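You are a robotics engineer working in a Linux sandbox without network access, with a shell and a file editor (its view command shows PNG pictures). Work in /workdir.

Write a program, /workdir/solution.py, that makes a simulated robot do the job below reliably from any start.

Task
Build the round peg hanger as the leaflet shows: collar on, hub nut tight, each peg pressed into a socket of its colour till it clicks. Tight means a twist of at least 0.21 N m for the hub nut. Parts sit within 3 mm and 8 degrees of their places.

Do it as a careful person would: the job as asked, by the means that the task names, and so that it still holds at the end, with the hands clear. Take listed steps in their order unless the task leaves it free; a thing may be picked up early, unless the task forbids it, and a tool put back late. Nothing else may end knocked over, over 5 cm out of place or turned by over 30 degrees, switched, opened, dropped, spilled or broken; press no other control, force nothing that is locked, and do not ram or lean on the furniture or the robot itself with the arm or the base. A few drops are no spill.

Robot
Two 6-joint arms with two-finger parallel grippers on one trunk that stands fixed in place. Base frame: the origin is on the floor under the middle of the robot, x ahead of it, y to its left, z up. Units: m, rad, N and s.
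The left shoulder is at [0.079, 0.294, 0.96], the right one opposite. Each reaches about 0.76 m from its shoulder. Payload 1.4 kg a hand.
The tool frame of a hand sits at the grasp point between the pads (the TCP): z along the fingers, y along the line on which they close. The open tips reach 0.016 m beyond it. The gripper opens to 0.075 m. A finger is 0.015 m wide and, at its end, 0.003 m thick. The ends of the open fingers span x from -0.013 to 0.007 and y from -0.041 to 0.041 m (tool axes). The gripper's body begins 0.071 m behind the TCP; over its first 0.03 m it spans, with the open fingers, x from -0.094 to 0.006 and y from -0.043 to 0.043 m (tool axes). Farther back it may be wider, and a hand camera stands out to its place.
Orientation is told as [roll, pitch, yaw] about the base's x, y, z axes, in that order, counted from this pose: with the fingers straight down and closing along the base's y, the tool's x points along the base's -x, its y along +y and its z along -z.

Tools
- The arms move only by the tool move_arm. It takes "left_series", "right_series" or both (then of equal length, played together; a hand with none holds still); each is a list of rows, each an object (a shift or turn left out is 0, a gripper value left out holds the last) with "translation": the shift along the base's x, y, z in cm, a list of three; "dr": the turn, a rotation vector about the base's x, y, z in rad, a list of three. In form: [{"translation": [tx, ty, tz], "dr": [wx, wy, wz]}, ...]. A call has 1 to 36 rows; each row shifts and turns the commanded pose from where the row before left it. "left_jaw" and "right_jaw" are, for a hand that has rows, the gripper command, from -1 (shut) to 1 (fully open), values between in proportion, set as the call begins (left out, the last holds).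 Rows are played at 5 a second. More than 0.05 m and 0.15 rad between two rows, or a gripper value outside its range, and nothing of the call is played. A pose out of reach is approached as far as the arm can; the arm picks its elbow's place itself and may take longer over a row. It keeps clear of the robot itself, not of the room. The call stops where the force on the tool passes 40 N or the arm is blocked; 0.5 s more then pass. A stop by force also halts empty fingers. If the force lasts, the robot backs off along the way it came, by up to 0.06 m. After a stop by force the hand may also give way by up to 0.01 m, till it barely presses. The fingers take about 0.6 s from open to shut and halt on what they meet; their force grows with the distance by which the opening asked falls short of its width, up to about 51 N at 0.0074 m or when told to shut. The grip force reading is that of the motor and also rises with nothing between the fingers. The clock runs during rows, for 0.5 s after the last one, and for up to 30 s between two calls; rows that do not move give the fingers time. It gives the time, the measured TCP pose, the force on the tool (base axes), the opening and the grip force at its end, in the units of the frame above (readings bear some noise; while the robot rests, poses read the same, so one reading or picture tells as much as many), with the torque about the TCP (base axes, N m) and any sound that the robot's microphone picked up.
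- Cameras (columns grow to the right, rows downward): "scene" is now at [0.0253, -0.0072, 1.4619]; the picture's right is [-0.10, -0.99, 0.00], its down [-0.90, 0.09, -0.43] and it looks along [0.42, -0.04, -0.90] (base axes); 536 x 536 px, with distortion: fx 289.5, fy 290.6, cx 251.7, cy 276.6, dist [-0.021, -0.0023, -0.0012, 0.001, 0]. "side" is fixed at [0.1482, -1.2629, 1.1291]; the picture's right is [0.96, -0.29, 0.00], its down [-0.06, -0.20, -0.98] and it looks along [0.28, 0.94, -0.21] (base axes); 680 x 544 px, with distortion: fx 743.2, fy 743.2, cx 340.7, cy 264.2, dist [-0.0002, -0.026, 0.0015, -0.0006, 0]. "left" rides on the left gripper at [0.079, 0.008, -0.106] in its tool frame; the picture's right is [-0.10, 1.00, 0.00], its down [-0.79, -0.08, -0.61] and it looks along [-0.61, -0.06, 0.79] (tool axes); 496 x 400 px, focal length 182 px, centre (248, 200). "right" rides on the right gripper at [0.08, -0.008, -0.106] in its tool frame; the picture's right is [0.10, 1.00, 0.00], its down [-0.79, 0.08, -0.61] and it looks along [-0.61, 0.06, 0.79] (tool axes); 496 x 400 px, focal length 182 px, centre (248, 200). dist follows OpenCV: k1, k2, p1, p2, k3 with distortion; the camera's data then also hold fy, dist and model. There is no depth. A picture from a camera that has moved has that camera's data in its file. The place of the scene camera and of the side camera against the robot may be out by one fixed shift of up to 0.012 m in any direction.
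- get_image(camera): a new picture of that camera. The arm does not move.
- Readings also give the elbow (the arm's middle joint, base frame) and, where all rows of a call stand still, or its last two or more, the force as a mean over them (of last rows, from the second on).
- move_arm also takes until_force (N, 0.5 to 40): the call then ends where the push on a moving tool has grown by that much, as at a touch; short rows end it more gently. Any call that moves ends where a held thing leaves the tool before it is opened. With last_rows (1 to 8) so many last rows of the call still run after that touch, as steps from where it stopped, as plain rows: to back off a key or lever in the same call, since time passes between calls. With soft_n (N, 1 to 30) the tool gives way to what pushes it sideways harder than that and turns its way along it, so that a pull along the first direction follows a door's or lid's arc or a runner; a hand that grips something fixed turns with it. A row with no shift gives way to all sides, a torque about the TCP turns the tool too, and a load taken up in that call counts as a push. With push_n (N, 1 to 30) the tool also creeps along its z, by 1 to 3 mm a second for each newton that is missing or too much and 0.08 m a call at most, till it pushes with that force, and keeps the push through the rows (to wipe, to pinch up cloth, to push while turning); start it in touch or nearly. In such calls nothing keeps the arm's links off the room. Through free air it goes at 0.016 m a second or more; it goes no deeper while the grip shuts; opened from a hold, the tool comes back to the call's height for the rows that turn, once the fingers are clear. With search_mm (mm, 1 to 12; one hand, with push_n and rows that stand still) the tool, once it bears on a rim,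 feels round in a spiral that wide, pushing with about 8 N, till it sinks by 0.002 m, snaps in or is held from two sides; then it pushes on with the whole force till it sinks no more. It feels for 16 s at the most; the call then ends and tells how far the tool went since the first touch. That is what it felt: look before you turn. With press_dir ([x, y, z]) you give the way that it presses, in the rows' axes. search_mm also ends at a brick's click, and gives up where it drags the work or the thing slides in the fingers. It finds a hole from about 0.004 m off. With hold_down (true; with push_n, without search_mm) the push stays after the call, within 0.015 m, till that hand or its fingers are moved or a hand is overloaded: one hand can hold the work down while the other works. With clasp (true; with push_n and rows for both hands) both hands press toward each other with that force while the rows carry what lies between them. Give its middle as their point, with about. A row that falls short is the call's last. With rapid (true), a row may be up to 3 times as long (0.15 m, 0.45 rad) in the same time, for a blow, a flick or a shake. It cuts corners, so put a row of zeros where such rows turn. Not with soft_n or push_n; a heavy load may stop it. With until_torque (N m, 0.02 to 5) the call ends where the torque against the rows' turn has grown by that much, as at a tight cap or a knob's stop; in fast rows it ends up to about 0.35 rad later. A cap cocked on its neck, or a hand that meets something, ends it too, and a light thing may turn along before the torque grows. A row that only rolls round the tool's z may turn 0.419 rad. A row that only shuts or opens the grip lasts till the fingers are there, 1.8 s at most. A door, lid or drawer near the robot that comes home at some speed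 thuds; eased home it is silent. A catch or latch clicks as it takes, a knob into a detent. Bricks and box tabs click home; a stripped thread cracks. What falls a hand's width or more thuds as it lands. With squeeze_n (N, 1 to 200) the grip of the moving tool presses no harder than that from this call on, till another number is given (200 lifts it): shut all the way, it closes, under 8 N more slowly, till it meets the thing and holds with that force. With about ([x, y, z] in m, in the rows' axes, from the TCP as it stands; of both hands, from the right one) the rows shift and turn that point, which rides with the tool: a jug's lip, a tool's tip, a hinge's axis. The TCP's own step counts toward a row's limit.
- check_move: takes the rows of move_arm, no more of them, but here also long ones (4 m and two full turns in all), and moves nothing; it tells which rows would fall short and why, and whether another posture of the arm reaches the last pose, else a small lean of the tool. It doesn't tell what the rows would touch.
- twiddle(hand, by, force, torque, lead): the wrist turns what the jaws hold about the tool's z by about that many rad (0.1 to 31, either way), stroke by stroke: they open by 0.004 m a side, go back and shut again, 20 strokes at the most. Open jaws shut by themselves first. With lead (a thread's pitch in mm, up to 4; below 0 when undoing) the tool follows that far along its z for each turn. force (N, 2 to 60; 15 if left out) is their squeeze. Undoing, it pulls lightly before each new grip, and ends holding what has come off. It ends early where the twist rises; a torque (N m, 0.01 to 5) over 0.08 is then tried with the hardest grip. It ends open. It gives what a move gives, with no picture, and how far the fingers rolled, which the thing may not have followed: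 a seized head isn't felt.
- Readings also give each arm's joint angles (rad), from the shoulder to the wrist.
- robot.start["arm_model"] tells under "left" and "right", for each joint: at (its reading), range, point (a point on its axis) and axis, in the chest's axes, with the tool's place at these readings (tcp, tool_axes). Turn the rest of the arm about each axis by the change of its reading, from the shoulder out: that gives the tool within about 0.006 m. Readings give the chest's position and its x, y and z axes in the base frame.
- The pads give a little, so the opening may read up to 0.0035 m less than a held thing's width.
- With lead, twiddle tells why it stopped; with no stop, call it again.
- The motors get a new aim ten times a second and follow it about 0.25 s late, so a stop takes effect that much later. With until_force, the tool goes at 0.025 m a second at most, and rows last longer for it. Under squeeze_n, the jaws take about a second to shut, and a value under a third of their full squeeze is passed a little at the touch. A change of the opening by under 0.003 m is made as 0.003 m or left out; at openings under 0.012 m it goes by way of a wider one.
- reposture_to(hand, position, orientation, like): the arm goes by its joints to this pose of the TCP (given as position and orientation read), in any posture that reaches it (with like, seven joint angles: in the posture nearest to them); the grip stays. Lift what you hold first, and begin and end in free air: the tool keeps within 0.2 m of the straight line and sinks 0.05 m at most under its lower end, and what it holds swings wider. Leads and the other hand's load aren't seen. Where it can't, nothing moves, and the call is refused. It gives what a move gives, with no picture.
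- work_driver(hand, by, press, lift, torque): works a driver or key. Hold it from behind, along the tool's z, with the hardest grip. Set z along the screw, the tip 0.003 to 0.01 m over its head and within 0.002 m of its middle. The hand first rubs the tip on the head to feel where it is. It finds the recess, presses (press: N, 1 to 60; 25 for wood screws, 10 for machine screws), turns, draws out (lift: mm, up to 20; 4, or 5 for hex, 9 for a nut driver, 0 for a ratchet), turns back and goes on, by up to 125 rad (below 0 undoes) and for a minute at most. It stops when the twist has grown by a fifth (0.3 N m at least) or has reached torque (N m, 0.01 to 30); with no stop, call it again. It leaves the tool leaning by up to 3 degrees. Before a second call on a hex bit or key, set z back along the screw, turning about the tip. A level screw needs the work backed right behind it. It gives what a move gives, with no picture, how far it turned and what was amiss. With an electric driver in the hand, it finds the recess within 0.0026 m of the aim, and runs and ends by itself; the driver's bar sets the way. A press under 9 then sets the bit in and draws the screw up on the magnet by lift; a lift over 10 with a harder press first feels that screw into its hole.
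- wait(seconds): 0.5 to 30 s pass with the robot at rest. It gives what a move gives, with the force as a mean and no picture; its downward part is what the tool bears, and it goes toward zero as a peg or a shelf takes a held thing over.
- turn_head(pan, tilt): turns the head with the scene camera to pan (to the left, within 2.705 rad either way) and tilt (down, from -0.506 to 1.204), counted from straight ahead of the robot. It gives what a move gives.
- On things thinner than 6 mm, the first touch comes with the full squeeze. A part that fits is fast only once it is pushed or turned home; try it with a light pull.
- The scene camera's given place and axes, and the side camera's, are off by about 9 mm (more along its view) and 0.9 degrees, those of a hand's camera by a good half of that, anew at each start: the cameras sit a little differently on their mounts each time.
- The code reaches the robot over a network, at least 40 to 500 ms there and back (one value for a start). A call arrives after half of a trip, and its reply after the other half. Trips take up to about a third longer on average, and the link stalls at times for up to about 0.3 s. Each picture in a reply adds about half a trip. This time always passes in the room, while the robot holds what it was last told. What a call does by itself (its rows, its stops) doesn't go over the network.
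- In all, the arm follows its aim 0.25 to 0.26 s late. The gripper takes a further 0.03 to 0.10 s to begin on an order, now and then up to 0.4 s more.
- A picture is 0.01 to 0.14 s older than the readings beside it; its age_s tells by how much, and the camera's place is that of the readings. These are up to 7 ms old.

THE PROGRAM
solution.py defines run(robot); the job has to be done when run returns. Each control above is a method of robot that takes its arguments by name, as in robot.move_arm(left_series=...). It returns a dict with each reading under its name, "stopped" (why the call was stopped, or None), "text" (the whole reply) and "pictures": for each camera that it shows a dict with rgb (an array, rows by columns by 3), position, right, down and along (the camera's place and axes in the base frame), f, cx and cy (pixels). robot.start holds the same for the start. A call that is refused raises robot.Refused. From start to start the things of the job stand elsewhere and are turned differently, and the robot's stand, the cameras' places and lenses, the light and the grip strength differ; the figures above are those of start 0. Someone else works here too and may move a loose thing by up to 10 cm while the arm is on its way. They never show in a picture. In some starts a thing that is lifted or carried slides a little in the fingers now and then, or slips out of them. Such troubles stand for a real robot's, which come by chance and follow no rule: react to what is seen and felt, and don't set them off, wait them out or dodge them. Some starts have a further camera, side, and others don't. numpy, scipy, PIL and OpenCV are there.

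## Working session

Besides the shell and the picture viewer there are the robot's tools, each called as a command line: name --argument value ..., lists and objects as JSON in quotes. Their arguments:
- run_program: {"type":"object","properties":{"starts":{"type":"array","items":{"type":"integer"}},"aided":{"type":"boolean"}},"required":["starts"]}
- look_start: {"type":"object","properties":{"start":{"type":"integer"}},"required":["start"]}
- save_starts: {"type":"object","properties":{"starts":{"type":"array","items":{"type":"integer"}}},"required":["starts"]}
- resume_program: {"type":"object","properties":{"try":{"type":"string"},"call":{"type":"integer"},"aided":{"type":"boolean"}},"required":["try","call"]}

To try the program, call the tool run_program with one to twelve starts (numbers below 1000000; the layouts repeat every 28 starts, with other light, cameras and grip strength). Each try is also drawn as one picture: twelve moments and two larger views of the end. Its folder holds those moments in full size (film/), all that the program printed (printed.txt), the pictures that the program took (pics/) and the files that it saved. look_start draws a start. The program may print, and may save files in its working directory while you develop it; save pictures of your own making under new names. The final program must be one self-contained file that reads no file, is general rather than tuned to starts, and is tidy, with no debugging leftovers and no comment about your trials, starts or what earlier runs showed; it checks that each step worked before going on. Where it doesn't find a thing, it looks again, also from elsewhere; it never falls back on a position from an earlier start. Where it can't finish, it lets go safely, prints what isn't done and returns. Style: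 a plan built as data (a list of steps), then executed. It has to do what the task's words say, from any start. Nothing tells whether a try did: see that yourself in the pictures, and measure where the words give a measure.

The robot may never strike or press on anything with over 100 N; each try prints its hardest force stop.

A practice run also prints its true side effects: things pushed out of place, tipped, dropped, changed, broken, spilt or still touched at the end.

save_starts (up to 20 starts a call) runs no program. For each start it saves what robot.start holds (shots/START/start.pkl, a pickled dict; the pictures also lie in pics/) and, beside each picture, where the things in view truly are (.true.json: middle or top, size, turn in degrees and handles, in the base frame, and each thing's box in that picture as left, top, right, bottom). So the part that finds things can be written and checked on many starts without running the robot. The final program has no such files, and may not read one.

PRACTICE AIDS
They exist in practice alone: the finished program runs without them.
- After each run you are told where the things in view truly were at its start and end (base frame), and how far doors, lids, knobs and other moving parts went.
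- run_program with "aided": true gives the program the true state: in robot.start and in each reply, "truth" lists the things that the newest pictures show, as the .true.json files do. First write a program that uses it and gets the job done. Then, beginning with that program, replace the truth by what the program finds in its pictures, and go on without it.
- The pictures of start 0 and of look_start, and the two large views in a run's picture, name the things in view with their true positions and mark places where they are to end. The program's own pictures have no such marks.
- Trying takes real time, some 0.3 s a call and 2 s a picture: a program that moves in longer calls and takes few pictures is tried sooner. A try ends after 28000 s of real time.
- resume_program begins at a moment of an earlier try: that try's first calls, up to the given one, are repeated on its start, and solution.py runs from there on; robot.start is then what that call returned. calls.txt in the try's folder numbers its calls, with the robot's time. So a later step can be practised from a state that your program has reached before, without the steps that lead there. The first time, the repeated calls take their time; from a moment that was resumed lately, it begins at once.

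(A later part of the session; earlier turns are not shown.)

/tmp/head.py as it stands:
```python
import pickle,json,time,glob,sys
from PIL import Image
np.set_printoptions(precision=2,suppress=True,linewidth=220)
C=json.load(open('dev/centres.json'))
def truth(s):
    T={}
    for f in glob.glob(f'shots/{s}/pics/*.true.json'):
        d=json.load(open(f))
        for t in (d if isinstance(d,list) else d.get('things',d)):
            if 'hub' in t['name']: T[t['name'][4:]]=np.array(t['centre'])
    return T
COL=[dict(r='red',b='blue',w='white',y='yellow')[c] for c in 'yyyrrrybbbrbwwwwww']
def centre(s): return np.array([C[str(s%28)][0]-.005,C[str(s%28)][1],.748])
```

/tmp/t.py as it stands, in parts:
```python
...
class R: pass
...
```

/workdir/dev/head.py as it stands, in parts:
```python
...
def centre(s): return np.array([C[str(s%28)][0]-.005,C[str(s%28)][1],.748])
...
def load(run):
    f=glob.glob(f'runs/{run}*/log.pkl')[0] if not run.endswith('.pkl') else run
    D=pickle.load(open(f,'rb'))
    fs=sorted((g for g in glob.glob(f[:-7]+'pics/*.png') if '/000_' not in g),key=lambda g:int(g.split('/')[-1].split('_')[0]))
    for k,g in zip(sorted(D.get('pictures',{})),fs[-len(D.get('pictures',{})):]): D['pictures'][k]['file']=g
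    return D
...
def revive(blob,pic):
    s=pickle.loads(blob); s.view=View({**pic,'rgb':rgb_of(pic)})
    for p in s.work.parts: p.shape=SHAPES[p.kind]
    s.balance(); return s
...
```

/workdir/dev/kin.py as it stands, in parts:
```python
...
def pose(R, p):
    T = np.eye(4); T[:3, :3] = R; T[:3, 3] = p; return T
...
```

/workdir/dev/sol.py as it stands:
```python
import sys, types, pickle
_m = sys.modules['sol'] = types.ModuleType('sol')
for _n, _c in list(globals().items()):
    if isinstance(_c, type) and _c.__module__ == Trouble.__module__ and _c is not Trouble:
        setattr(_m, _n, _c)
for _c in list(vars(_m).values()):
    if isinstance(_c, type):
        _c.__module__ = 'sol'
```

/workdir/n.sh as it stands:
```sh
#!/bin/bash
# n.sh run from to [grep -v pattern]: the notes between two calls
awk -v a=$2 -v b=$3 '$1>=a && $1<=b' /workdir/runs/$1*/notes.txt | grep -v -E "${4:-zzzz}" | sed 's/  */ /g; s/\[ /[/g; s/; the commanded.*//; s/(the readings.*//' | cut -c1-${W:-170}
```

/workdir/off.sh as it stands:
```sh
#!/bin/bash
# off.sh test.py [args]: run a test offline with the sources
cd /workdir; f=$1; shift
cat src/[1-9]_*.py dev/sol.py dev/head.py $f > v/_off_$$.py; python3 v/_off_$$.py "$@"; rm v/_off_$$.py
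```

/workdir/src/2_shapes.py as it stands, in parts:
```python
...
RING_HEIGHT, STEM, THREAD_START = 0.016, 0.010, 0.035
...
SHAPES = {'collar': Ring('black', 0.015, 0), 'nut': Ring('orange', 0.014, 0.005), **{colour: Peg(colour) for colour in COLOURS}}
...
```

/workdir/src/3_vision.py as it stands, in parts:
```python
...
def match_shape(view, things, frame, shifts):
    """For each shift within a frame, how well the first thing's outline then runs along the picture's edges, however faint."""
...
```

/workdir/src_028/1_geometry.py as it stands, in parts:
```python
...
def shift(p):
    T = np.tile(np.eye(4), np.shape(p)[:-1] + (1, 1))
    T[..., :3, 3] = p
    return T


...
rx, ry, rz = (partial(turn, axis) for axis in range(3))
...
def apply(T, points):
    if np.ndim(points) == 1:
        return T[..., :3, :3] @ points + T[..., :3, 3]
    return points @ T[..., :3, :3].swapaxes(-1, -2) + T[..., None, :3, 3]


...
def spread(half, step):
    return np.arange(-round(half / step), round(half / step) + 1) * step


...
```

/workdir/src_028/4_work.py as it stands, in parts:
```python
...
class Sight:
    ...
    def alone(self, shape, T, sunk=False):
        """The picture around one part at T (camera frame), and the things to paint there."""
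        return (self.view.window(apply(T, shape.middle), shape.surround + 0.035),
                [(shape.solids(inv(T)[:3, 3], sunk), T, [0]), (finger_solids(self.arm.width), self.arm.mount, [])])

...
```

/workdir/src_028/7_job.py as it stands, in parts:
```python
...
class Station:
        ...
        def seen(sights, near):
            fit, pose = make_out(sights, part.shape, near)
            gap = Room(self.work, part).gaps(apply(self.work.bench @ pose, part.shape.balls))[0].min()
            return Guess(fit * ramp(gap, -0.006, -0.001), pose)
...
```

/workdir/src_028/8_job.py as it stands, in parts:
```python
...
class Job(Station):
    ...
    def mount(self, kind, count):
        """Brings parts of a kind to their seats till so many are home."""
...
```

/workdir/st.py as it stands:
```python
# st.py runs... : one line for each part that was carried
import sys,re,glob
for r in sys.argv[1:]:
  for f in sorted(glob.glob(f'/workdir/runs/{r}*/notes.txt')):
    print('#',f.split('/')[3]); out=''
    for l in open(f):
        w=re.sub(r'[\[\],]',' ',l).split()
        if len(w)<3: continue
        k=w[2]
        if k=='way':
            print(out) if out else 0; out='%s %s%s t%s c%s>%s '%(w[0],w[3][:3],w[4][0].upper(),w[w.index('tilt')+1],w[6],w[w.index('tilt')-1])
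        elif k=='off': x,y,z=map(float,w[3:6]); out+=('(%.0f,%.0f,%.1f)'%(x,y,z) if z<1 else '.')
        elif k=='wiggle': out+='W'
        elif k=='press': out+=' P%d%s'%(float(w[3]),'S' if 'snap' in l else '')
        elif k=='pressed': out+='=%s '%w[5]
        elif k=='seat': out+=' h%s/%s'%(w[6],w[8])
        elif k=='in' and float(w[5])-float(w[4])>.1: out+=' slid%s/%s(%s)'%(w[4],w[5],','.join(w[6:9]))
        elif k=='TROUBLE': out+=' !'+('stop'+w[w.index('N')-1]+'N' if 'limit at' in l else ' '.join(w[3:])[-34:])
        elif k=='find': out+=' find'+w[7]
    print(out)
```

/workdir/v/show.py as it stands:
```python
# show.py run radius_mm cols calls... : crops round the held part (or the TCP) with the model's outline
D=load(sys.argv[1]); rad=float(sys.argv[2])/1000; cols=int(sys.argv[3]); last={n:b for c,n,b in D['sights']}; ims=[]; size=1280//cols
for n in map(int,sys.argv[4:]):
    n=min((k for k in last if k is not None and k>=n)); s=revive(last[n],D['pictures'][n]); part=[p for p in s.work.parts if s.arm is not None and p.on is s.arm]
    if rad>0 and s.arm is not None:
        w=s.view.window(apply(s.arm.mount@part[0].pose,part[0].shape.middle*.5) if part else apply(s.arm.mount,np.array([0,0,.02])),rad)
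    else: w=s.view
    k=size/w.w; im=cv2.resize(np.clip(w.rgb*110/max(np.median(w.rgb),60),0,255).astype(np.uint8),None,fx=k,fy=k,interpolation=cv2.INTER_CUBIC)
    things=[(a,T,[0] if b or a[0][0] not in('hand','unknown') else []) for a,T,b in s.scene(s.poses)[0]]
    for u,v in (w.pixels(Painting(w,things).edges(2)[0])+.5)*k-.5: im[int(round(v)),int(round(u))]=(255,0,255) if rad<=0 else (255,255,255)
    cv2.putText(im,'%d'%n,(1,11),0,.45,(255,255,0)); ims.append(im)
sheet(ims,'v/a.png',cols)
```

```bash
cd /workdir && cat v/e5.py; ./off.sh v/e5.py 028_start546 432 470; cat v/g1.py; ./off.sh v/g1.py 028_start546 436 468
```

```text
def note(*a): pass
np.set_printoptions(precision=1,suppress=True,linewidth=220)
D=load(sys.argv[1]); a,b=int(sys.argv[2]),int(sys.argv[3])
last={n:b for c,n,b in D['sights']}
for m in D['moves']:
    if a<=m['call']<=b:
        n=max(k for k in last if k is not None and k<=m['call']+1); s=revive(last[n],D['pictures'][n]); arm=s.arm; W=s.work
        if arm is None: continue
        arm.correct(s.tool()); room=Room(W,W.parts[1])
        T=arm.tool(m['q']); H=hand_points(arm.hand,m['width']); g,f=room.gaps(apply(T,H)); P=apply(inv(T),room.tops); k=box_gap(BODY_ENDS,P).argmin()
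        print(m['call'],n,'tcp',(inv(W.bench)@T)[:3,3]*1000,'ypr',np.degrees(Rotation.from_matrix((T@DOWN)[:3,:3]).as_euler('ZYX')),'aim-q',(arm.tool(m['aims'][-1])-T)[:3,3]*1000,m['force'],'gap %.1f'%(g.min()*1000),H[g.argmin()]*1000,'floor %.1f'%(f.min()*1000),'top',P[k]*1000,'plate %.1f'%(1000*plate_gap(apply(T,H)).min()))
432 431 tcp [-74.6 274.2  81.5] ypr [91.1 19.9  0.1] aim-q [4.3 0.5 2.8] [0.7, -0.7, -3.7] gap -3.7 [-7.   5.6 12. ] floor 65.7 top [-59.1 -79.6  -6.2] plate 54.6
434 435 tcp [-119.2   20.6  178.3] ypr [-90.6   5.    6.6] aim-q [ 0.7 -0.5 -2.3] [-2.6, 9.1, -3.2] gap 299.0 [-3.4  5.6 15.5] floor 162.0 top [-50.5  44.2  94.5] plate 54.9
436 437 tcp [-123.8   15.9   83.6] ypr [-92.7  19.2  -0.3] aim-q [ 3.   1.9 -2. ] [-3.8, 8.1, 1.0] gap 259.9 [-16.2  44.  -61. ] floor 67.8 top [-32.9  61.5 -13.7] plate 7.0
438 439 tcp [-120.9   12.8   80.1] ypr [-92.1  19.3  -0.1] aim-q [-3.3  0.3 -1.4] [1.4, -0.6, 0.8] gap 256.3 [ -5.1  44.  -61. ] floor 64.4 top [-29.9  58.1 -16.2] plate 10.9
440 441 tcp [-132.2   14.6   77.6] ypr [-92.3  20.2   0. ] aim-q [-1.4  0.3  1.4] [2.3, -3.8, -0.7] gap 267.2 [  6.  44. -61.] floor 61.9 top [-30.   69.7 -19.4] plate -0.8
442 443 tcp [-132.2   14.4   77.7] ypr [-91.7  20.3   0.5] aim-q [ 0.5 -0.1 -0.4] [-0.9, 3.2, 0.0] gap 267.4 [  6.  44. -61.] floor 62.0 top [-30.   69.  -18.8] plate -0.2
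444 445 tcp [-132.1   14.4   77.3] ypr [-91.7  20.3   0.5] aim-q [ -1.6   0.3 -13.4] [-0.1, 2.0, 1.3] gap 267.4 [  6.  44. -61.] floor 61.6 top [-29.9  69.  -19.1] plate -0.1
446 447 tcp [-124.    17.6   80.9] ypr [-92.4  20.5  -0.2] aim-q [ 1.3 -1.6 -4.9] [-2.8, 6.8, -1.5] gap 259.4 [ -5.1  44.  -61. ] floor 65.1 top [-33.7  61.2 -17.8] plate 7.3
448 449 tcp [-125.8   13.5   83.3] ypr [-91.7  19.6  -0.7] aim-q [-1.4 -1.9 -4.3] [-0.1, 0.7, -0.9] gap 260.6 [ -5.1  44.  -61. ] floor 67.5 top [-31.5  62.6 -14.3] plate 7.4
450 451 tcp [-129.1   14.1   84. ] ypr [-90.8  19.6  -1.3] aim-q [ -3.    0.9 -10.5] [-3.3, 7.8, 0.2] gap 262.5 [ -5.1  44.  -61. ] floor 68.1 top [-33.1  65.2 -14.9] plate 6.4
452 453 tcp [-129.1   14.    83.8] ypr [-91.1  19.7  -1.4] aim-q [ -1.    0.4 -11.5] [-2.0, 3.5, -0.2] gap 262.5 [ -5.1  44.  -61. ] floor 68.0 top [-32.6  65.5 -15.1] plate 6.0
454 455 tcp [-129.2   14.3   81.8] ypr [-90.9  20.1  -1.5] aim-q [ -0.5   0.5 -11.1] [-1.8, 4.2, -1.3] gap 262.5 [ -5.1  44.  -61. ] floor 65.9 top [-32.6  65.1 -17.6] plate 6.4
456 457 tcp [-130.8   17.4   74.9] ypr [-90.9  21.5  -1.9] aim-q [ -1.9   1.1 -18. ] [-1.9, 4.3, 2.8] gap 263.3 [  6.  44. -61.] floor 59.0 top [-32.4  66.6 -26.4] plate 5.2
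458 459 tcp [-122.4   17.7   79.8] ypr [-91.6  21.1  -0.4] aim-q [-1.7 -2.3 -1.2] [3.8, -9.6, -2.0] gap 32.4 [-32.6  22.  -40. ] floor 64.1 top [-34.   59.1 -19.6] plate 10.6
460 461 tcp [-132.3   13.3   82.9] ypr [-92.6  20.7   0.1] aim-q [-2.  -1.7 -4.8] [-1.9, 4.2, -1.1] gap 268.1 [ -5.1  44.  -61. ] floor 67.2 top [-29.5  69.8 -13.8] plate -1.6
462 463 tcp [-131.4   16.3   81.2] ypr [-92.7  21.4   0.4] aim-q [-0.  -1.2 -3.9] [2.0, -6.2, -0.8] gap 267.3 [  6.  44. -61.] floor 65.5 top [-31.5  69.  -16.4] plate -1.3
464 465 tcp [-131.6   13.9   81.7] ypr [-92.4  20.7   0.8] aim-q [-1.7 -2.9 -3.5] [2.4, -7.1, -0.4] gap 268.1 [ -5.1  44.  -61. ] floor 65.9 top [-29.9  69.  -14.5] plate -1.3
466 467 tcp [-132.2   15.7   79.3] ypr [-92.4  21.1   0.7] aim-q [ -3.5   2.4 -24.2] [-0.2, 3.6, 1.3] gap 268.0 [  6.  44. -61.] floor 63.5 top [-30.6  69.7 -17.6] plate -1.9
468 467 tcp [-132.2   15.7   79.3] ypr [-92.4  21.1   0.7] aim-q [ -1.7   6.4 -29. ] [-0.2, 3.6, 1.3] gap 268.0 [  6.  44. -61.] floor 63.5 top [-30.6  69.7 -17.6] plate -1.9
469 467 tcp [-132.2   15.7   79.2] ypr [-92.4  21.1   0.7] aim-q [ -3.5   2.4 -24.2] [-1.3, 2.2, 1.5] gap 268.0 [  6.  44. -61.] floor 63.5 top [-30.6  69.7 -17.6] plate -1.9
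470 467 tcp [-130.1   15.2  194.8] ypr [-91.1   3.8   7.1] aim-q [ -4.1  -0.8 -14.8] [0.8, -4.4, -0.5] gap 317.1 [ 5.5  5.8 15.5] floor 178.5 top [-43.6  52.8 114. ] plate 64.7
D=load(sys.argv[1]); a,b=int(sys.argv[2]),int(sys.argv[3])
np.set_printoptions(precision=1,suppress=True,linewidth=220)
for m in D['moves']:
    if a<=m['call']<=b:
        print(m['call'],m['who'][:6],len(m['aims']),'daim',(m['aims'][-1]-m['a0'])*1000,'dq',(m['q']-m['q0'])*1000,'lead',(m['aims'][-1]-m['q'])*1000,'F',m['force'])
print(np.degrees(m['q']))
436 glide 8 daim [   0.4  391.5 -217.7  111.7  -14.6    4.6] dq [  -9.   385.6 -207.4  100.2  -12.5   -0.9] lead [  5.5  14.1 -11.5  10.1   7.4  -4.6] F [-3.8, 8.1, 1.0]
438 glide 3 daim [-13.9  10.2 -12.1  -5.1  -7.2  20.8] dq [ -1.5  22.8 -28.9   6.1   1.    7.5] lead [-6.8  1.5  5.3 -1.1 -0.8  8.7] F [1.4, -0.6, 0.8]
440 glide 1 daim [-20.8  -8.3  17.3   2.7   3.5  17.4] dq [-24.2  -3.2  20.6  -1.9   1.5  21.5] lead [-3.5 -3.6  2.   3.5  1.2  4.6] F [2.3, -3.8, -0.7]
442 glide 1 daim [ 2.   8.8 -6.4 -1.9 11.5 11.4] dq [ 0.1  1.4 -0.6 -0.2  4.7  8.6] lead [-1.5  3.8 -3.8  1.8  8.   7.4] F [-0.9, 3.2, 0.0]
444 touch_ 6 daim [  0.1  30.9   1.6 -17.3  -9.9  -4.8] dq [ 1.4  0.5  0.2 -0.4 -0.3 -0.7] lead [ -2.9  34.2  -2.4 -15.1  -1.6   3.2] F [-0.1, 2.0, 1.3]
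446 glide 1 daim [ 28.7 -14.4 -27.9  31.7  -1.7 -37. ] dq [ 23.    1.4 -15.6  18.3   0.4 -28.6] lead [  2.9  18.4 -14.7  -1.7  -3.7  -5.2] F [-2.8, 6.8, -1.5]
448 glide 1 daim [ -2.1  -9.3  -5.3  -1.6 -30.1  26.5] dq [ -1.4   0.5 -17.7   6.8 -18.9  12.9] lead [  2.3   8.5  -2.4 -10.  -14.8   8.4] F [-0.1, 0.7, -0.9]
450 glide 1 daim [ -1.4  17.7   3.8   6.8 -10.9  14.7] dq [  1.6   1.2  -0.7   6.9 -14.3  13.8] lead [ -0.8  24.9   2.1 -10.2 -11.4   9.4] F [-3.3, 7.8, 0.2]
452 glide 1 daim [  1.6  10.2 -13.6   6.9   5.  -18.3] dq [-0.3  0.6 -1.   1.5  1.2 -7.5] lead [  1.1  34.6 -10.6  -4.8  -7.6  -1.5] F [-2.0, 3.5, -0.2]
454 glide 1 daim [-0.3  6.4 -5.3  1.5  1.2 15.4] dq [-1.7  9.9 -8.9  5.2 -0.9  7. ] lead [ 2.5 31.  -7.  -8.5 -5.5  6.9] F [-1.8, 4.2, -1.3]
456 touch_ 6 daim [ -1.7  32.4   8.6 -12.   -4.7  -3.7] dq [ 0.3 24.  -4.3  7.1 -0.7  2.4] lead [  0.5  39.4   5.9 -27.6  -9.6   0.9] F [-1.9, 4.3, 2.8]
458 glide 2 daim [ -7.7 -73.5  26.6 -11.3  46.7 -16.6] dq [  1.  -19.3   7.8  -9.9  32.4 -17.5] lead [ -8.2 -14.9  24.7 -29.    4.7   1.8] F [3.8, -9.6, -2.0]
460 glide 1 daim [-21.9  11.4 -13.6  12.5  -4.   12.3] dq [-24.8 -10.4   6.3  -1.8   1.5   6.7] lead [ -5.3   7.    4.7 -14.7  -0.7   7.5] F [-1.9, 4.2, -1.1]
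462 glide 1 daim [  2.3 -10.4  23.7 -12.7  12.3  -5.4] dq [-2.1 -2.2 14.9 -5.3 11.1 -0.4] lead [ -0.9  -1.3  13.5 -22.2   0.5   2.5] F [2.0, -6.2, -0.8]
464 glide 1 daim [-6.9 -2.2 -5.7 -6.4 -3.4  6.4] dq [-2.3 -4.4  1.2 -9.4 -0.8  6.3] lead [ -5.6   0.9   6.7 -19.2  -2.1   2.5] F [2.4, -7.1, -0.4]
466 touch_ 6 daim [  2.7  62.1   3.4 -10.2  -5.8  -3. ] dq [-0.1  3.3  8.9 -3.1  1.6 -1.2] lead [ -2.8  59.7   1.2 -26.3  -9.5   0.7] F [-0.2, 3.6, 1.3]
468 press 13 daim [ 15.4 -29.6  64.6 -55.3 -18.5  -9.2] dq [0. 0. 0. 0. 0. 0.] lead [ 12.6  30.1  65.9 -81.6 -28.   -8.5] F [-0.2, 3.6, 1.3]
[47.1 12.8 90.6 79.8  2.8 -0.4]
```

```bash
cd /workdir && cat > v/k6.py <<'EOF'
# collects the sights at which in_hand ran for pegs, with the truth
import re
out=[]
for d in sorted(glob.glob('runs/027*')+glob.glob('runs/028*')):
    D=load(d+'/log.pkl'); L=int(d.split('start')[1]); last={n:b for c,n,b in D['sights'] if n is not None}; seen={}
    for l in open(d+'/notes.txt'):
        if ' in hand ' not in l: continue
        n=int(l.split()[0]); s=pickle.loads(last[n]); p=[p for p in s.work.parts if p.on is s.arm][0]
        if p.kind in('nut','collar'): continue
        sh=SHAPES[p.kind]; T=shift(centre(L))@inv(s.poses[0])@s.arm.mount@p.pose
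        mid=apply(T,[0,0,(sh.top-STEM)/2]); t=min(D['truth'][n],key=lambda t:norm(np.array(t['centre'])-mid)); e=(np.array(t['centre'])-mid)*1000
        k=s.work.parts.index(p); seen[k]=seen.get(k,0)+1
        out.append((L,n,last[n],D['pictures'][n],e,t['tilt'],seen[k]))
    del D
pickle.dump(out,open('v/inhand.pkl','wb')); print(len(out),sum(o[-1]==1 for o in out))
EOF
./off.sh v/k6.py; cat > v/k7.py <<'EOF'
S=pickle.load(open('v/inhand.pkl','rb')); R=[]; ss=np.arange(-16,17,1)
for L,n,b,pic,e,tilt,k in S[int(sys.argv[1])::2]:
    s=revive(b,pic); p=[p for p in s.work.parts if p.on is s.arm][0]; ys=spread(.003,.0003)
    axis=-p.pose[:3,2]; shifts=(ss[:,None,None]*axis/1000+ys[:,None]*[0,1,0]).reshape(-1,3)
    F=np.array([match_shape(*s.alone(p.shape,s.arm.mount@ry(a)@p.pose),s.arm.mount,shifts).reshape(len(ss),-1).max(1) for a in spread(.075,.025)])
    t=np.degrees(np.arctan2(p.pose[0,2],-p.pose[2,2]))
    R.append(dict(L=L,n=n,e=e,tilt=tilt,k=k,F=F,kind=p.kind,t=t,face=abs(p.pose[1,0])>.5))
pickle.dump(R,open('v/k7_%s.pkl'%sys.argv[1],'wb'))
EOF
time (./off.sh v/k7.py 0 & ./off.sh v/k7.py 1; wait)
```

```text
430 348
real	0m16.763s
user	0m32.439s
sys	0m0.260s
```

```bash
cd /workdir && cat > v/k8.py <<'EOF'
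import pickle,numpy as np
np.set_printoptions(precision=2,suppress=True,linewidth=220)
R=sum((pickle.load(open(f'v/k7_{i}.pkl','rb')) for i in (0,1)),[]); ss=np.arange(-16,17)
good=[r for r in R if r['k']==1 and np.linalg.norm(r['e'])<4.5]
P=np.array([r['F'].max(0) for r in good]); print(len(good))
print('mean profile',P.mean(0)); print('peak at',np.bincount(P.argmax(1)))
z=P[:,16]
print('gain of any slide 3..16 over 0, pct',np.percentile(P[:,19:].max(1)-z,[50,90,95,99,100]))
print('gain of any slide 1..2 over 0, pct',np.percentile(P[:,17:19].max(1)-z,[50,90,95,99,100]))
for s in (3,5,7,10,14):
    g=P[:,16-s:33-s].max(1)-P[:,16-s]; k=P[:,16-s:33-s].argmax(1)-s
    print('true slide',s,'gain pct',np.percentile(g,[1,5,10,25,50]),'err<=1: %.2f'%(np.abs(k)<=1).mean(),'err<=2: %.2f'%(np.abs(k)<=2).mean())
for r in R:
    p=r['F'].max(0); g=p[19:].max()-p[16]
    if g>.03 or abs(r['e'][2])>3.5 and r['k']==1: print(r['L'],r['n'],r['k'],r['kind'],'%.0f'%r['t'],r['face'],r['e'].round(0),'tilt',r['tilt'],'same %.2f best %.2f at %d'%(p[16],p[16:].max(),p[16:].argmax()))
print('low fits',[(r['L'],r['n'],int(r['t']),int(r['face']),round(float(r['F'].max(0)[16]),2)) for r in good if r['F'].max(0)[16]<.4])
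EOF
python3 v/k8.py
```

```text
253
mean profile [0.32 0.34 0.36 0.38 0.41 0.42 0.44 0.46 0.48 0.51 0.55 0.57 0.59 0.61 0.62 0.64 0.66 0.65 0.6  0.55 0.5  0.46 0.41 0.37 0.34 0.31 0.29 0.28 0.26 0.24 0.23 0.22 0.22]
peak at [  0   0   1   0   0   0   0   3   1   5   3   5   8   5  11  33 114  48   7   2   3   1   0   1   0   0   0   0   0   1   1]
gain of any slide 3..16 over 0, pct [-0.1  -0.03  0.01  0.03  0.05]
gain of any slide 1..2 over 0, pct [-0.01  0.02  0.02  0.05  0.07]
true slide 3 gain pct [0.   0.   0.01 0.03 0.06] err<=1: 0.84 err<=2: 0.92
true slide 5 gain pct [0.   0.01 0.02 0.05 0.09] err<=1: 0.81 err<=2: 0.88
true slide 7 gain pct [0.   0.02 0.04 0.11 0.17] err<=1: 0.79 err<=2: 0.86
true slide 10 gain pct [0.01 0.07 0.1  0.16 0.24] err<=1: 0.78 err<=2: 0.85
true slide 14 gain pct [0.05 0.12 0.16 0.24 0.33] err<=1: 0.78 err<=2: 0.88
504 280 1 white -35 False [-61.  33. -35.] tilt 0 same 0.52 best 0.52 at 0
504 329 1 white -35 False [  1.  68. -30.] tilt 0 same 0.40 best 0.40 at 0
507 247 1 white -20 False [ -4. -68. -21.] tilt 0 same 0.65 best 0.65 at 0
507 300 1 white -20 False [ 61.  35. -19.] tilt 0 same 0.59 best 0.59 at 0
507 348 1 white -5 False [  0.  66. -22.] tilt 0 same 0.57 best 0.57 at 0
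508 369 1 white -31 False [  5.  66. -32.] tilt 0 same 0.39 best 0.41 at 1
508 424 1 white -30 False [ 58.  36. -35.] tilt 0 same 0.55 best 0.55 at 0
509 492 1 white -4 False [ 60.  35. -22.] tilt 0 same 0.48 best 0.49 at 1
511 289 1 white -20 False [  0.  67. -34.] tilt 0 same 0.60 best 0.63 at 1
511 334 1 white -5 False [ -0.  69. -21.] tilt 1 same 0.57 best 0.57 at 0
511 437 1 red 0 True [-0. -0.  1.] tilt 0 same 0.42 best 0.47 at 3
513 283 1 white -31 False [-60.  35. -41.] tilt 0 same 0.45 best 0.45 at 0
513 383 1 white -20 False [ 64.  35. -18.] tilt 0 same 0.57 best 0.57 at 0
518 226 1 white -20 False [-55.  40. -36.] tilt 0 same 0.56 best 0.56 at 0
518 335 1 white 5 False [ 64.  33. -33.] tilt 0 same 0.51 best 0.52 at 1
519 286 1 white -25 False [-59. -32. -38.] tilt 0 same 0.41 best 0.41 at 0
524 254 1 white -36 False [-56.  36. -32.] tilt 0 same 0.52 best 0.52 at 1
524 365 1 white -30 False [ 58.  36. -24.] tilt 0 same 0.53 best 0.53 at 0
529 331 1 white -10 False [ 60.  37. -18.] tilt 1 same 0.48 best 0.48 at 0
530 285 1 white -19 False [ -3.  67. -34.] tilt 0 same 0.49 best 0.49 at 0
530 351 1 white -20 False [ 59.  36. -22.] tilt 0 same 0.55 best 0.55 at 0
534 249 1 white -30 False [-57. -31. -35.] tilt 0 same 0.62 best 0.62 at 0
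534 308 1 white -20 False [  1.  69. -34.] tilt 0 same 0.60 best 0.60 at 0
545 329 1 white -15 False [ 57.  34. -34.] tilt 0 same 0.57 best 0.57 at 1
545 638 1 blue -9 False [-3. -2.  5.] tilt 2 same 0.62 best 0.62 at 0
546 233 1 white -20 False [-58. -31. -33.] tilt 0 same 0.67 best 0.67 at 0
546 326 1 white 5 False [  4.  67. -23.] tilt 0 same 0.49 best 0.49 at 0
546 640 13 red 14 True [-15.   2.  62.] tilt 6 same 0.31 best 0.35 at 5
549 243 1 white -30 False [-60. -32. -36.] tilt 0 same 0.48 best 0.48 at 0
549 656 1 blue -20 False [-4. -3.  4.] tilt 0 same 0.72 best 0.73 at 1
553 247 1 white -30 False [  2. -70. -16.] tilt 0 same 0.48 best 0.48 at 0
553 306 1 white -10 False [ 59.  34. -19.] tilt 0 same 0.55 best 0.55 at 0
553 366 1 white -10 False [ 59.  34. -34.] tilt 0 same 0.52 best 0.52 at 0
553 567 1 yellow -5 False [  1.  -2. -10.] tilt 3 same 0.46 best 0.60 at 6
555 235 1 white -30 False [-56.  34. -33.] tilt 0 same 0.64 best 0.64 at 0
555 288 1 white -30 False [  2.  68. -34.] tilt 0 same 0.45 best 0.45 at 0
555 344 1 white -36 False [ 57.  32. -26.] tilt 1 same 0.55 best 0.55 at 0
555 435 2 red -55 False [-3. -1. -2.] tilt 12 same 0.69 best 0.79 at 2
555 632 8 red -67 True [ 1. -8. -1.] tilt 18 same 0.56 best 0.65 at 1
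556 296 1 white -35 False [-61.  34. -38.] tilt 0 same 0.46 best 0.46 at 0
556 395 1 white -25 False [ 58.  31. -25.] tilt 0 same 0.58 best 0.58 at 0
581 351 1 white 0 False [ 59.  33. -21.] tilt 1 same 0.42 best 0.43 at 1
609 342 1 white -0 False [ 59.  35. -21.] tilt 1 same 0.47 best 0.47 at 0
637 279 1 white -10 False [-1.  3. -4.] tilt 2 same 0.55 best 0.61 at 2
637 331 1 white 0 False [ 61.  32. -21.] tilt 1 same 0.38 best 0.38 at 0
504 307 1 white -40 False [-62. -37. -46.] tilt 0 same 0.41 best 0.44 at 1
504 357 1 white -35 False [  4. -68. -30.] tilt 0 same 0.46 best 0.46 at 0
507 273 1 white -20 False [ -3. -69. -36.] tilt 0 same 0.54 best 0.54 at 0
508 296 1 white -40 False [-56.  33. -31.] tilt 0 same 0.45 best 0.46 at 2
508 399 1 white -30 False [ 61.  37. -18.] tilt 1 same 0.44 best 0.44 at 0
509 277 1 white -36 False [ -2. -69. -14.] tilt 1 same 0.41 best 0.43 at 2
509 330 1 white -15 False [ 65.  31. -21.] tilt 1 same 0.55 best 0.55 at 0
509 549 1 white -10 False [ 62.  35. -34.] tilt 0 same 0.57 best 0.57 at 0
511 208 1 white -20 False [-59.  33. -32.] tilt 0 same 0.71 best 0.71 at 0
511 255 1 white -20 False [ 60. -33. -18.] tilt 0 same 0.67 best 0.67 at 0
513 309 1 white -35 False [-62. -29. -36.] tilt 0 same 0.58 best 0.58 at 0
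513 359 1 white -20 False [  8.  69. -31.] tilt 0 same 0.57 best 0.57 at 0
518 309 1 white -5 False [  7.  69. -34.] tilt 0 same 0.46 best 0.46 at 0
518 357 1 white 5 False [ 61.  29. -23.] tilt 0 same 0.46 best 0.48 at 1
519 224 1 white -19 False [-58.  35. -37.] tilt 0 same 0.41 best 0.41 at 0
519 327 1 white -19 False [  4.  67. -33.] tilt 0 same 0.38 best 0.38 at 0
519 409 1 white -20 False [ 60.  32. -21.] tilt 1 same 0.59 best 0.59 at 0
524 339 1 white -25 False [ -1.  70. -33.] tilt 0 same 0.60 best 0.60 at 0
524 389 1 white -20 False [ 64.  40. -26.] tilt 0 same 0.53 best 0.56 at 1
524 742 1 blue -20 False [-4. -3.  4.] tilt 2 same 0.67 best 0.68 at 1
529 247 1 white -40 False [  3. -64. -26.] tilt 2 same 0.41 best 0.41 at 0
529 305 1 white -20 False [ 58.  34. -23.] tilt 2 same 0.44 best 0.44 at 0
529 355 1 white -10 False [ 59.  35. -33.] tilt 0 same 0.50 best 0.50 at 1
530 203 1 white -25 False [-60.  28. -38.] tilt 0 same 0.61 best 0.61 at 0
530 312 1 white -20 False [ 57.  36. -38.] tilt 0 same 0.59 best 0.59 at 0
534 222 1 white -30 False [-57.  34. -34.] tilt 0 same 0.63 best 0.63 at 0
534 337 1 white -20 False [ 58.  36. -24.] tilt 1 same 0.66 best 0.66 at 0
545 192 1 white -20 False [-61.  32. -37.] tilt 0 same 0.68 best 0.68 at 0
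545 245 1 white -20 False [ -0.  69. -35.] tilt 0 same 0.63 best 0.63 at 0
545 301 1 white -25 False [ 59.  32. -17.] tilt 0 same 0.65 best 0.65 at 0
546 210 1 white -20 False [-56.  37. -35.] tilt 0 same 0.65 best 0.65 at 0
546 256 1 white -10 False [  6.  69. -35.] tilt 0 same 0.53 best 0.53 at 0
549 213 1 white -20 False [-56.  36. -32.] tilt 0 same 0.47 best 0.51 at 1
549 267 1 white -25 False [  1.  67. -34.] tilt 0 same 0.39 best 0.39 at 0
549 317 1 white -26 False [ 59.  34. -24.] tilt 0 same 0.51 best 0.51 at 0
553 342 1 white 0 False [ 59.  36. -18.] tilt 1 same 0.49 best 0.49 at 0
555 266 1 white -35 False [-63. -33. -45.] tilt 0 same 0.42 best 0.45 at 3
555 419 1 red -55 False [  0.   0. -10.] tilt 3 same 0.56 best 0.70 at 9
556 370 1 white -25 False [  2.  70. -31.] tilt 0 same 0.57 best 0.57 at 0
556 425 1 white -20 False [ 60.  33. -35.] tilt 0 same 0.61 best 0.61 at 1
556 762 1 blue -20 False [-4. -3.  6.] tilt 1 same 0.57 best 0.57 at 0
581 271 1 white -30 False [ -1. -67. -22.] tilt 1 same 0.55 best 0.55 at 0
581 323 1 white -10 False [ 60.  35. -21.] tilt 1 same 0.37 best 0.37 at 0
581 375 1 white 0 False [ 59.  33. -35.] tilt 0 same 0.43 best 0.43 at 0
581 569 1 yellow 5 True [-0. -2.  0.] tilt 0 same 0.43 best 0.46 at 7
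581 674 1 blue 5 True [0. 1. 0.] tilt 1 same 0.38 best 0.43 at 4
609 262 1 white -30 False [ -2. -71. -20.] tilt 1 same 0.39 best 0.39 at 0
609 316 1 white -10 False [ 61.  31. -18.] tilt 1 same 0.45 best 0.45 at 0
609 368 1 white -10 False [ 59.  33. -32.] tilt 0 same 0.48 best 0.49 at 3
637 258 1 white -31 False [ -4. -65. -25.] tilt 0 same 0.55 best 0.55 at 0
637 306 1 white -10 False [ 62.  30. -20.] tilt 0 same 0.54 best 0.54 at 0
637 356 1 white -10 False [ 60.  32. -34.] tilt 0 same 0.52 best 0.52 at 0
low fits [(518, 672, 0, 0, 0.08), (518, 848, -4, 0, 0.3), (546, 437, 19, 1, 0.18), (609, 235, -24, 0, 0.39), (609, 291, -9, 0, 0.29), (637, 527, 4, 0, 0.3), (508, 346, -29, 0, 0.38), (555, 318, -40, 0, 0.4), (581, 674, 5, 1, 0.38), (609, 676, 10, 1, 0.39), (637, 457, -5, 0, 0.38), (637, 549, 4, 1, 0.26), (637, 646, 10, 1, 0.28)]
```

```bash
cd /workdir && cat runs/02[5-8]*/notes.txt | grep " in hand " | python3 -c "
import sys,re,numpy as np
np.set_printoptions(precision=2,suppress=True,linewidth=200)
R=np.array([[float(x) for x in re.sub(r'[\[\]]',' ',l).split()[4:9]] for l in sys.stdin])
g=R[:,1]-R[:,0]-0.012*np.hypot(R[:,2],R[:,3]); m=(R[:,1]-0.012*np.hypot(R[:,2],R[:,3]))>.45
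print(len(R),np.percentile(g[m],[50,90,95,98,99,100]))
print(R[m&(g>.07)])
"
```

```text
691 [-0.02  0.03  0.05  0.08  0.11  0.27]
[[  0.5    0.66  -2.5    3.   100.  ]
 [  0.3    0.79  11.8   13.7   85.  ]
 [  0.69   0.82  -3.4    3.1  330.  ]
 [  0.63   0.81  -4.8    4.1  380.  ]
 [  0.6    0.76  -4.5    2.5  350.  ]
 [  0.56   0.79  -6.7    5.8  495.  ]
 [  0.6    0.86  -7.     7.6  655.  ]
 [  0.65   0.82   0.1    7.5  265.  ]
 [  0.55   0.65  -0.    -1.5  -15.  ]
 [  0.46   0.62   3.    -4.   135.  ]
 [  0.7    0.85  -0.5    3.5  200.  ]
 [  0.53   0.75  -1.4    5.5   15.  ]]
```

```bash
cd /workdir && python3 st.py 028_start555 | tail -n +11 | cut -c1-700; ./off.sh v/tr.py 0 028_start555 | tail -3 | cut -c1-200; ./n.sh 028_start545 737 900 "look|nudge|off" | head -24
```

```text
379 redR t45 c0.7>2 (-2,-2,-0.4)(-1,-0,0.6)(-1,-0,-1.1) P14S h-0.4/0.69
405 redR t55 c0.7>11  slid0.56/0.70(7.4,1.8,105.)....... slid0.70/0.85(-0.5,3.5,200.)(1,2,0.7)(1,1,0.9)(1,1,0.9)(1,1,0.8)(2,2,0.8).(2,1,0.5)(-2,1,0.0).(-1,-0,-4.6) P14(4,-0,-6.1)=3.9  P20(6,-0,-6.4)=3.6  P26(5,-0,-6.5)=3.5  !anded pose is now the measured one h-0.8/0.28 h0.8/0.29 find0.73 find0.74
481 redR t90 c17.4>None  find0.77 find0.64
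502 redR t75 c5.4>5  ! camera does not make out the work
515 redR t75 c0.7>8 ........W. P14(1,5,-7.1)=2.9  P20(1,3,-7.0)=3.  P26(3,2,-7.3)=2.7  !ght arm has no room to press there h2.8/0.40 h1.6/0.28 find0.74 find0.64
563 redR t70 c8.3>8 ..(2,0,0.5) P14(4,3,0.6)=10.6 .(1,1,0.4)W(3,-2,0.5) P14(4,0,0.4)=10.4 ...(1,-0,0.1)W(3,-0,0.1) P14(4,5,-0.1)=9.9 .(2,-2,-1.9) P14(2,0,-4.5)=5.5  P20(2,2,-4.5)=5.5  P26(1,3,-4.5)=5.5  P31(1,4,-4.8)=5.2 ..............W(2,-8,-2.0)(-3,-3,0.9)..(1,-2,-3.6) P14(2,2,-5.2)=4.8  P20(4,1,-6.2)=3.8  P26(2,2,-6.8)=3.2  P31(3,0,-8.3)=1.7  h2.8/0.40 h0.0/0.32 find0.72 find0.62
696 redR t75 c8.2>11 ....... P14.=11.  slid0.72/0.83(-3.8,9.6,265.).(1,-0,0.7)W(-4,0,-3.8) P14(5,0,-7.3)=2.7  P20(2,1,-5.4)=4.6  !anded pose is now the measured one h-0.8/0.14 h-0.4/0.25 find0.32 find0.28 find0.61 find0.63 !can bring the red part to its seat !can bring the red part to its seat
392 red (-0 -0 0|1/1) (-3 0 2|1/1) (-2 -0 1|0/0) (-2 0 1|0/0)
417 red (2 1 -10|4/1) (0 0 -10|3/0) (1 -0 -11|3/0) (-1 -1 -11|4/1) (-1 -1 -10|5/1)
6 median [-0.04  0.26  0.08  1.    0.18] mad [0.49 1.11 0.45 0.74 0.22]
737 1335 pressed [-1.8 2.1 5.4]
738 1335 TROUBLE the left arm has no room to press there
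745 1348 seat blue 7 high -0.8 fit 0.13
748 1361 seat blue 7 high 3.2 fit 0.16
750 1366 find blue [-156. 40.] fit 0.80 [-155.8 33.2 6.2] axis [-73.1 -68.2 -1.7]
753 1380 find blue [-156. 40.] fit 0.59 [-154. 35.9 -0.7] axis [-72. -69.3 -3.5] two
756 1397 find blue [-156. 40.] fit 0.74 [-155.9 33.7 6.2] axis [-71.4 -70. -2. ] two
756 1397 TROUBLE no hand can bring the blue part to its seat
758 1403 TROUBLE no hand can bring the blue part to its seat
760 1407 TROUBLE no hand can bring the blue part to its seat
762 1410 TROUBLE no hand can bring the blue part to its seat
764 1413 TROUBLE no hand can bring the blue part to its seat
764 1413 == letting go
```

```bash
cd /workdir && cat v/d1.py; ./off.sh v/show.py 028_start545 0 2 750 756
```

```text
def note(*a): pass
for L in (203,226,230,236,243,441):
    D=load('026_start%d'%L); ln=[l for l in D['lines'] if 'no hand can bring' in l][0]; call=int(ln.split()[0])
    f=[l for l in D['lines'] if ' find ' in l and int(l.split()[0])<=call]
    print(L,f[-1]); job=job_at(D,L,call); kind=f[-1].split()[3]
    last={n:b for c,n,b in D['sights'] if n}; ns=[int(l.split()[0]) for l in f[-2:]]; S=[revive(last[n],D['pictures'][n]) for n in ns]
    w=f[-1].replace('[',' ').replace(']',' ').split(); spot=np.array(list(map(float,w[8:11])))/1000
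    part=[p for p in job.work.parts if p.on is None and p.kind==kind][0]; fit,T=make_out(S,part.shape,spot); part.put('bench',T)
    mid=apply(shift(centre(L))@T,[0,0,(part.shape.top-STEM)/2]); tr=[t for n in ns for t in D['truth'][n] if t['tilt']>20]
    print('   est',mid.round(3),'axis',T[:3,2],'y',T[:3,1],'true',[(t['centre'],t['yaw'],t['tilt']) for t in tr[-1:]])
    holds,aw=holds_of(part.shape)
    for arm in job.arms:
        c,sp=Room(job.work,part).best_spins(arm,part.shape,[job.work.where(part)],holds); print('   ',arm.hand,'take',np.sort(c[0])[:3],(c[0]<np.inf).sum())
    t=time.time(); st=job.stops(part); W=job.ways([part],st)[0]; print('    stops',np.sort([w.cost for w in W])[:4],round(time.time()-t,1))
```

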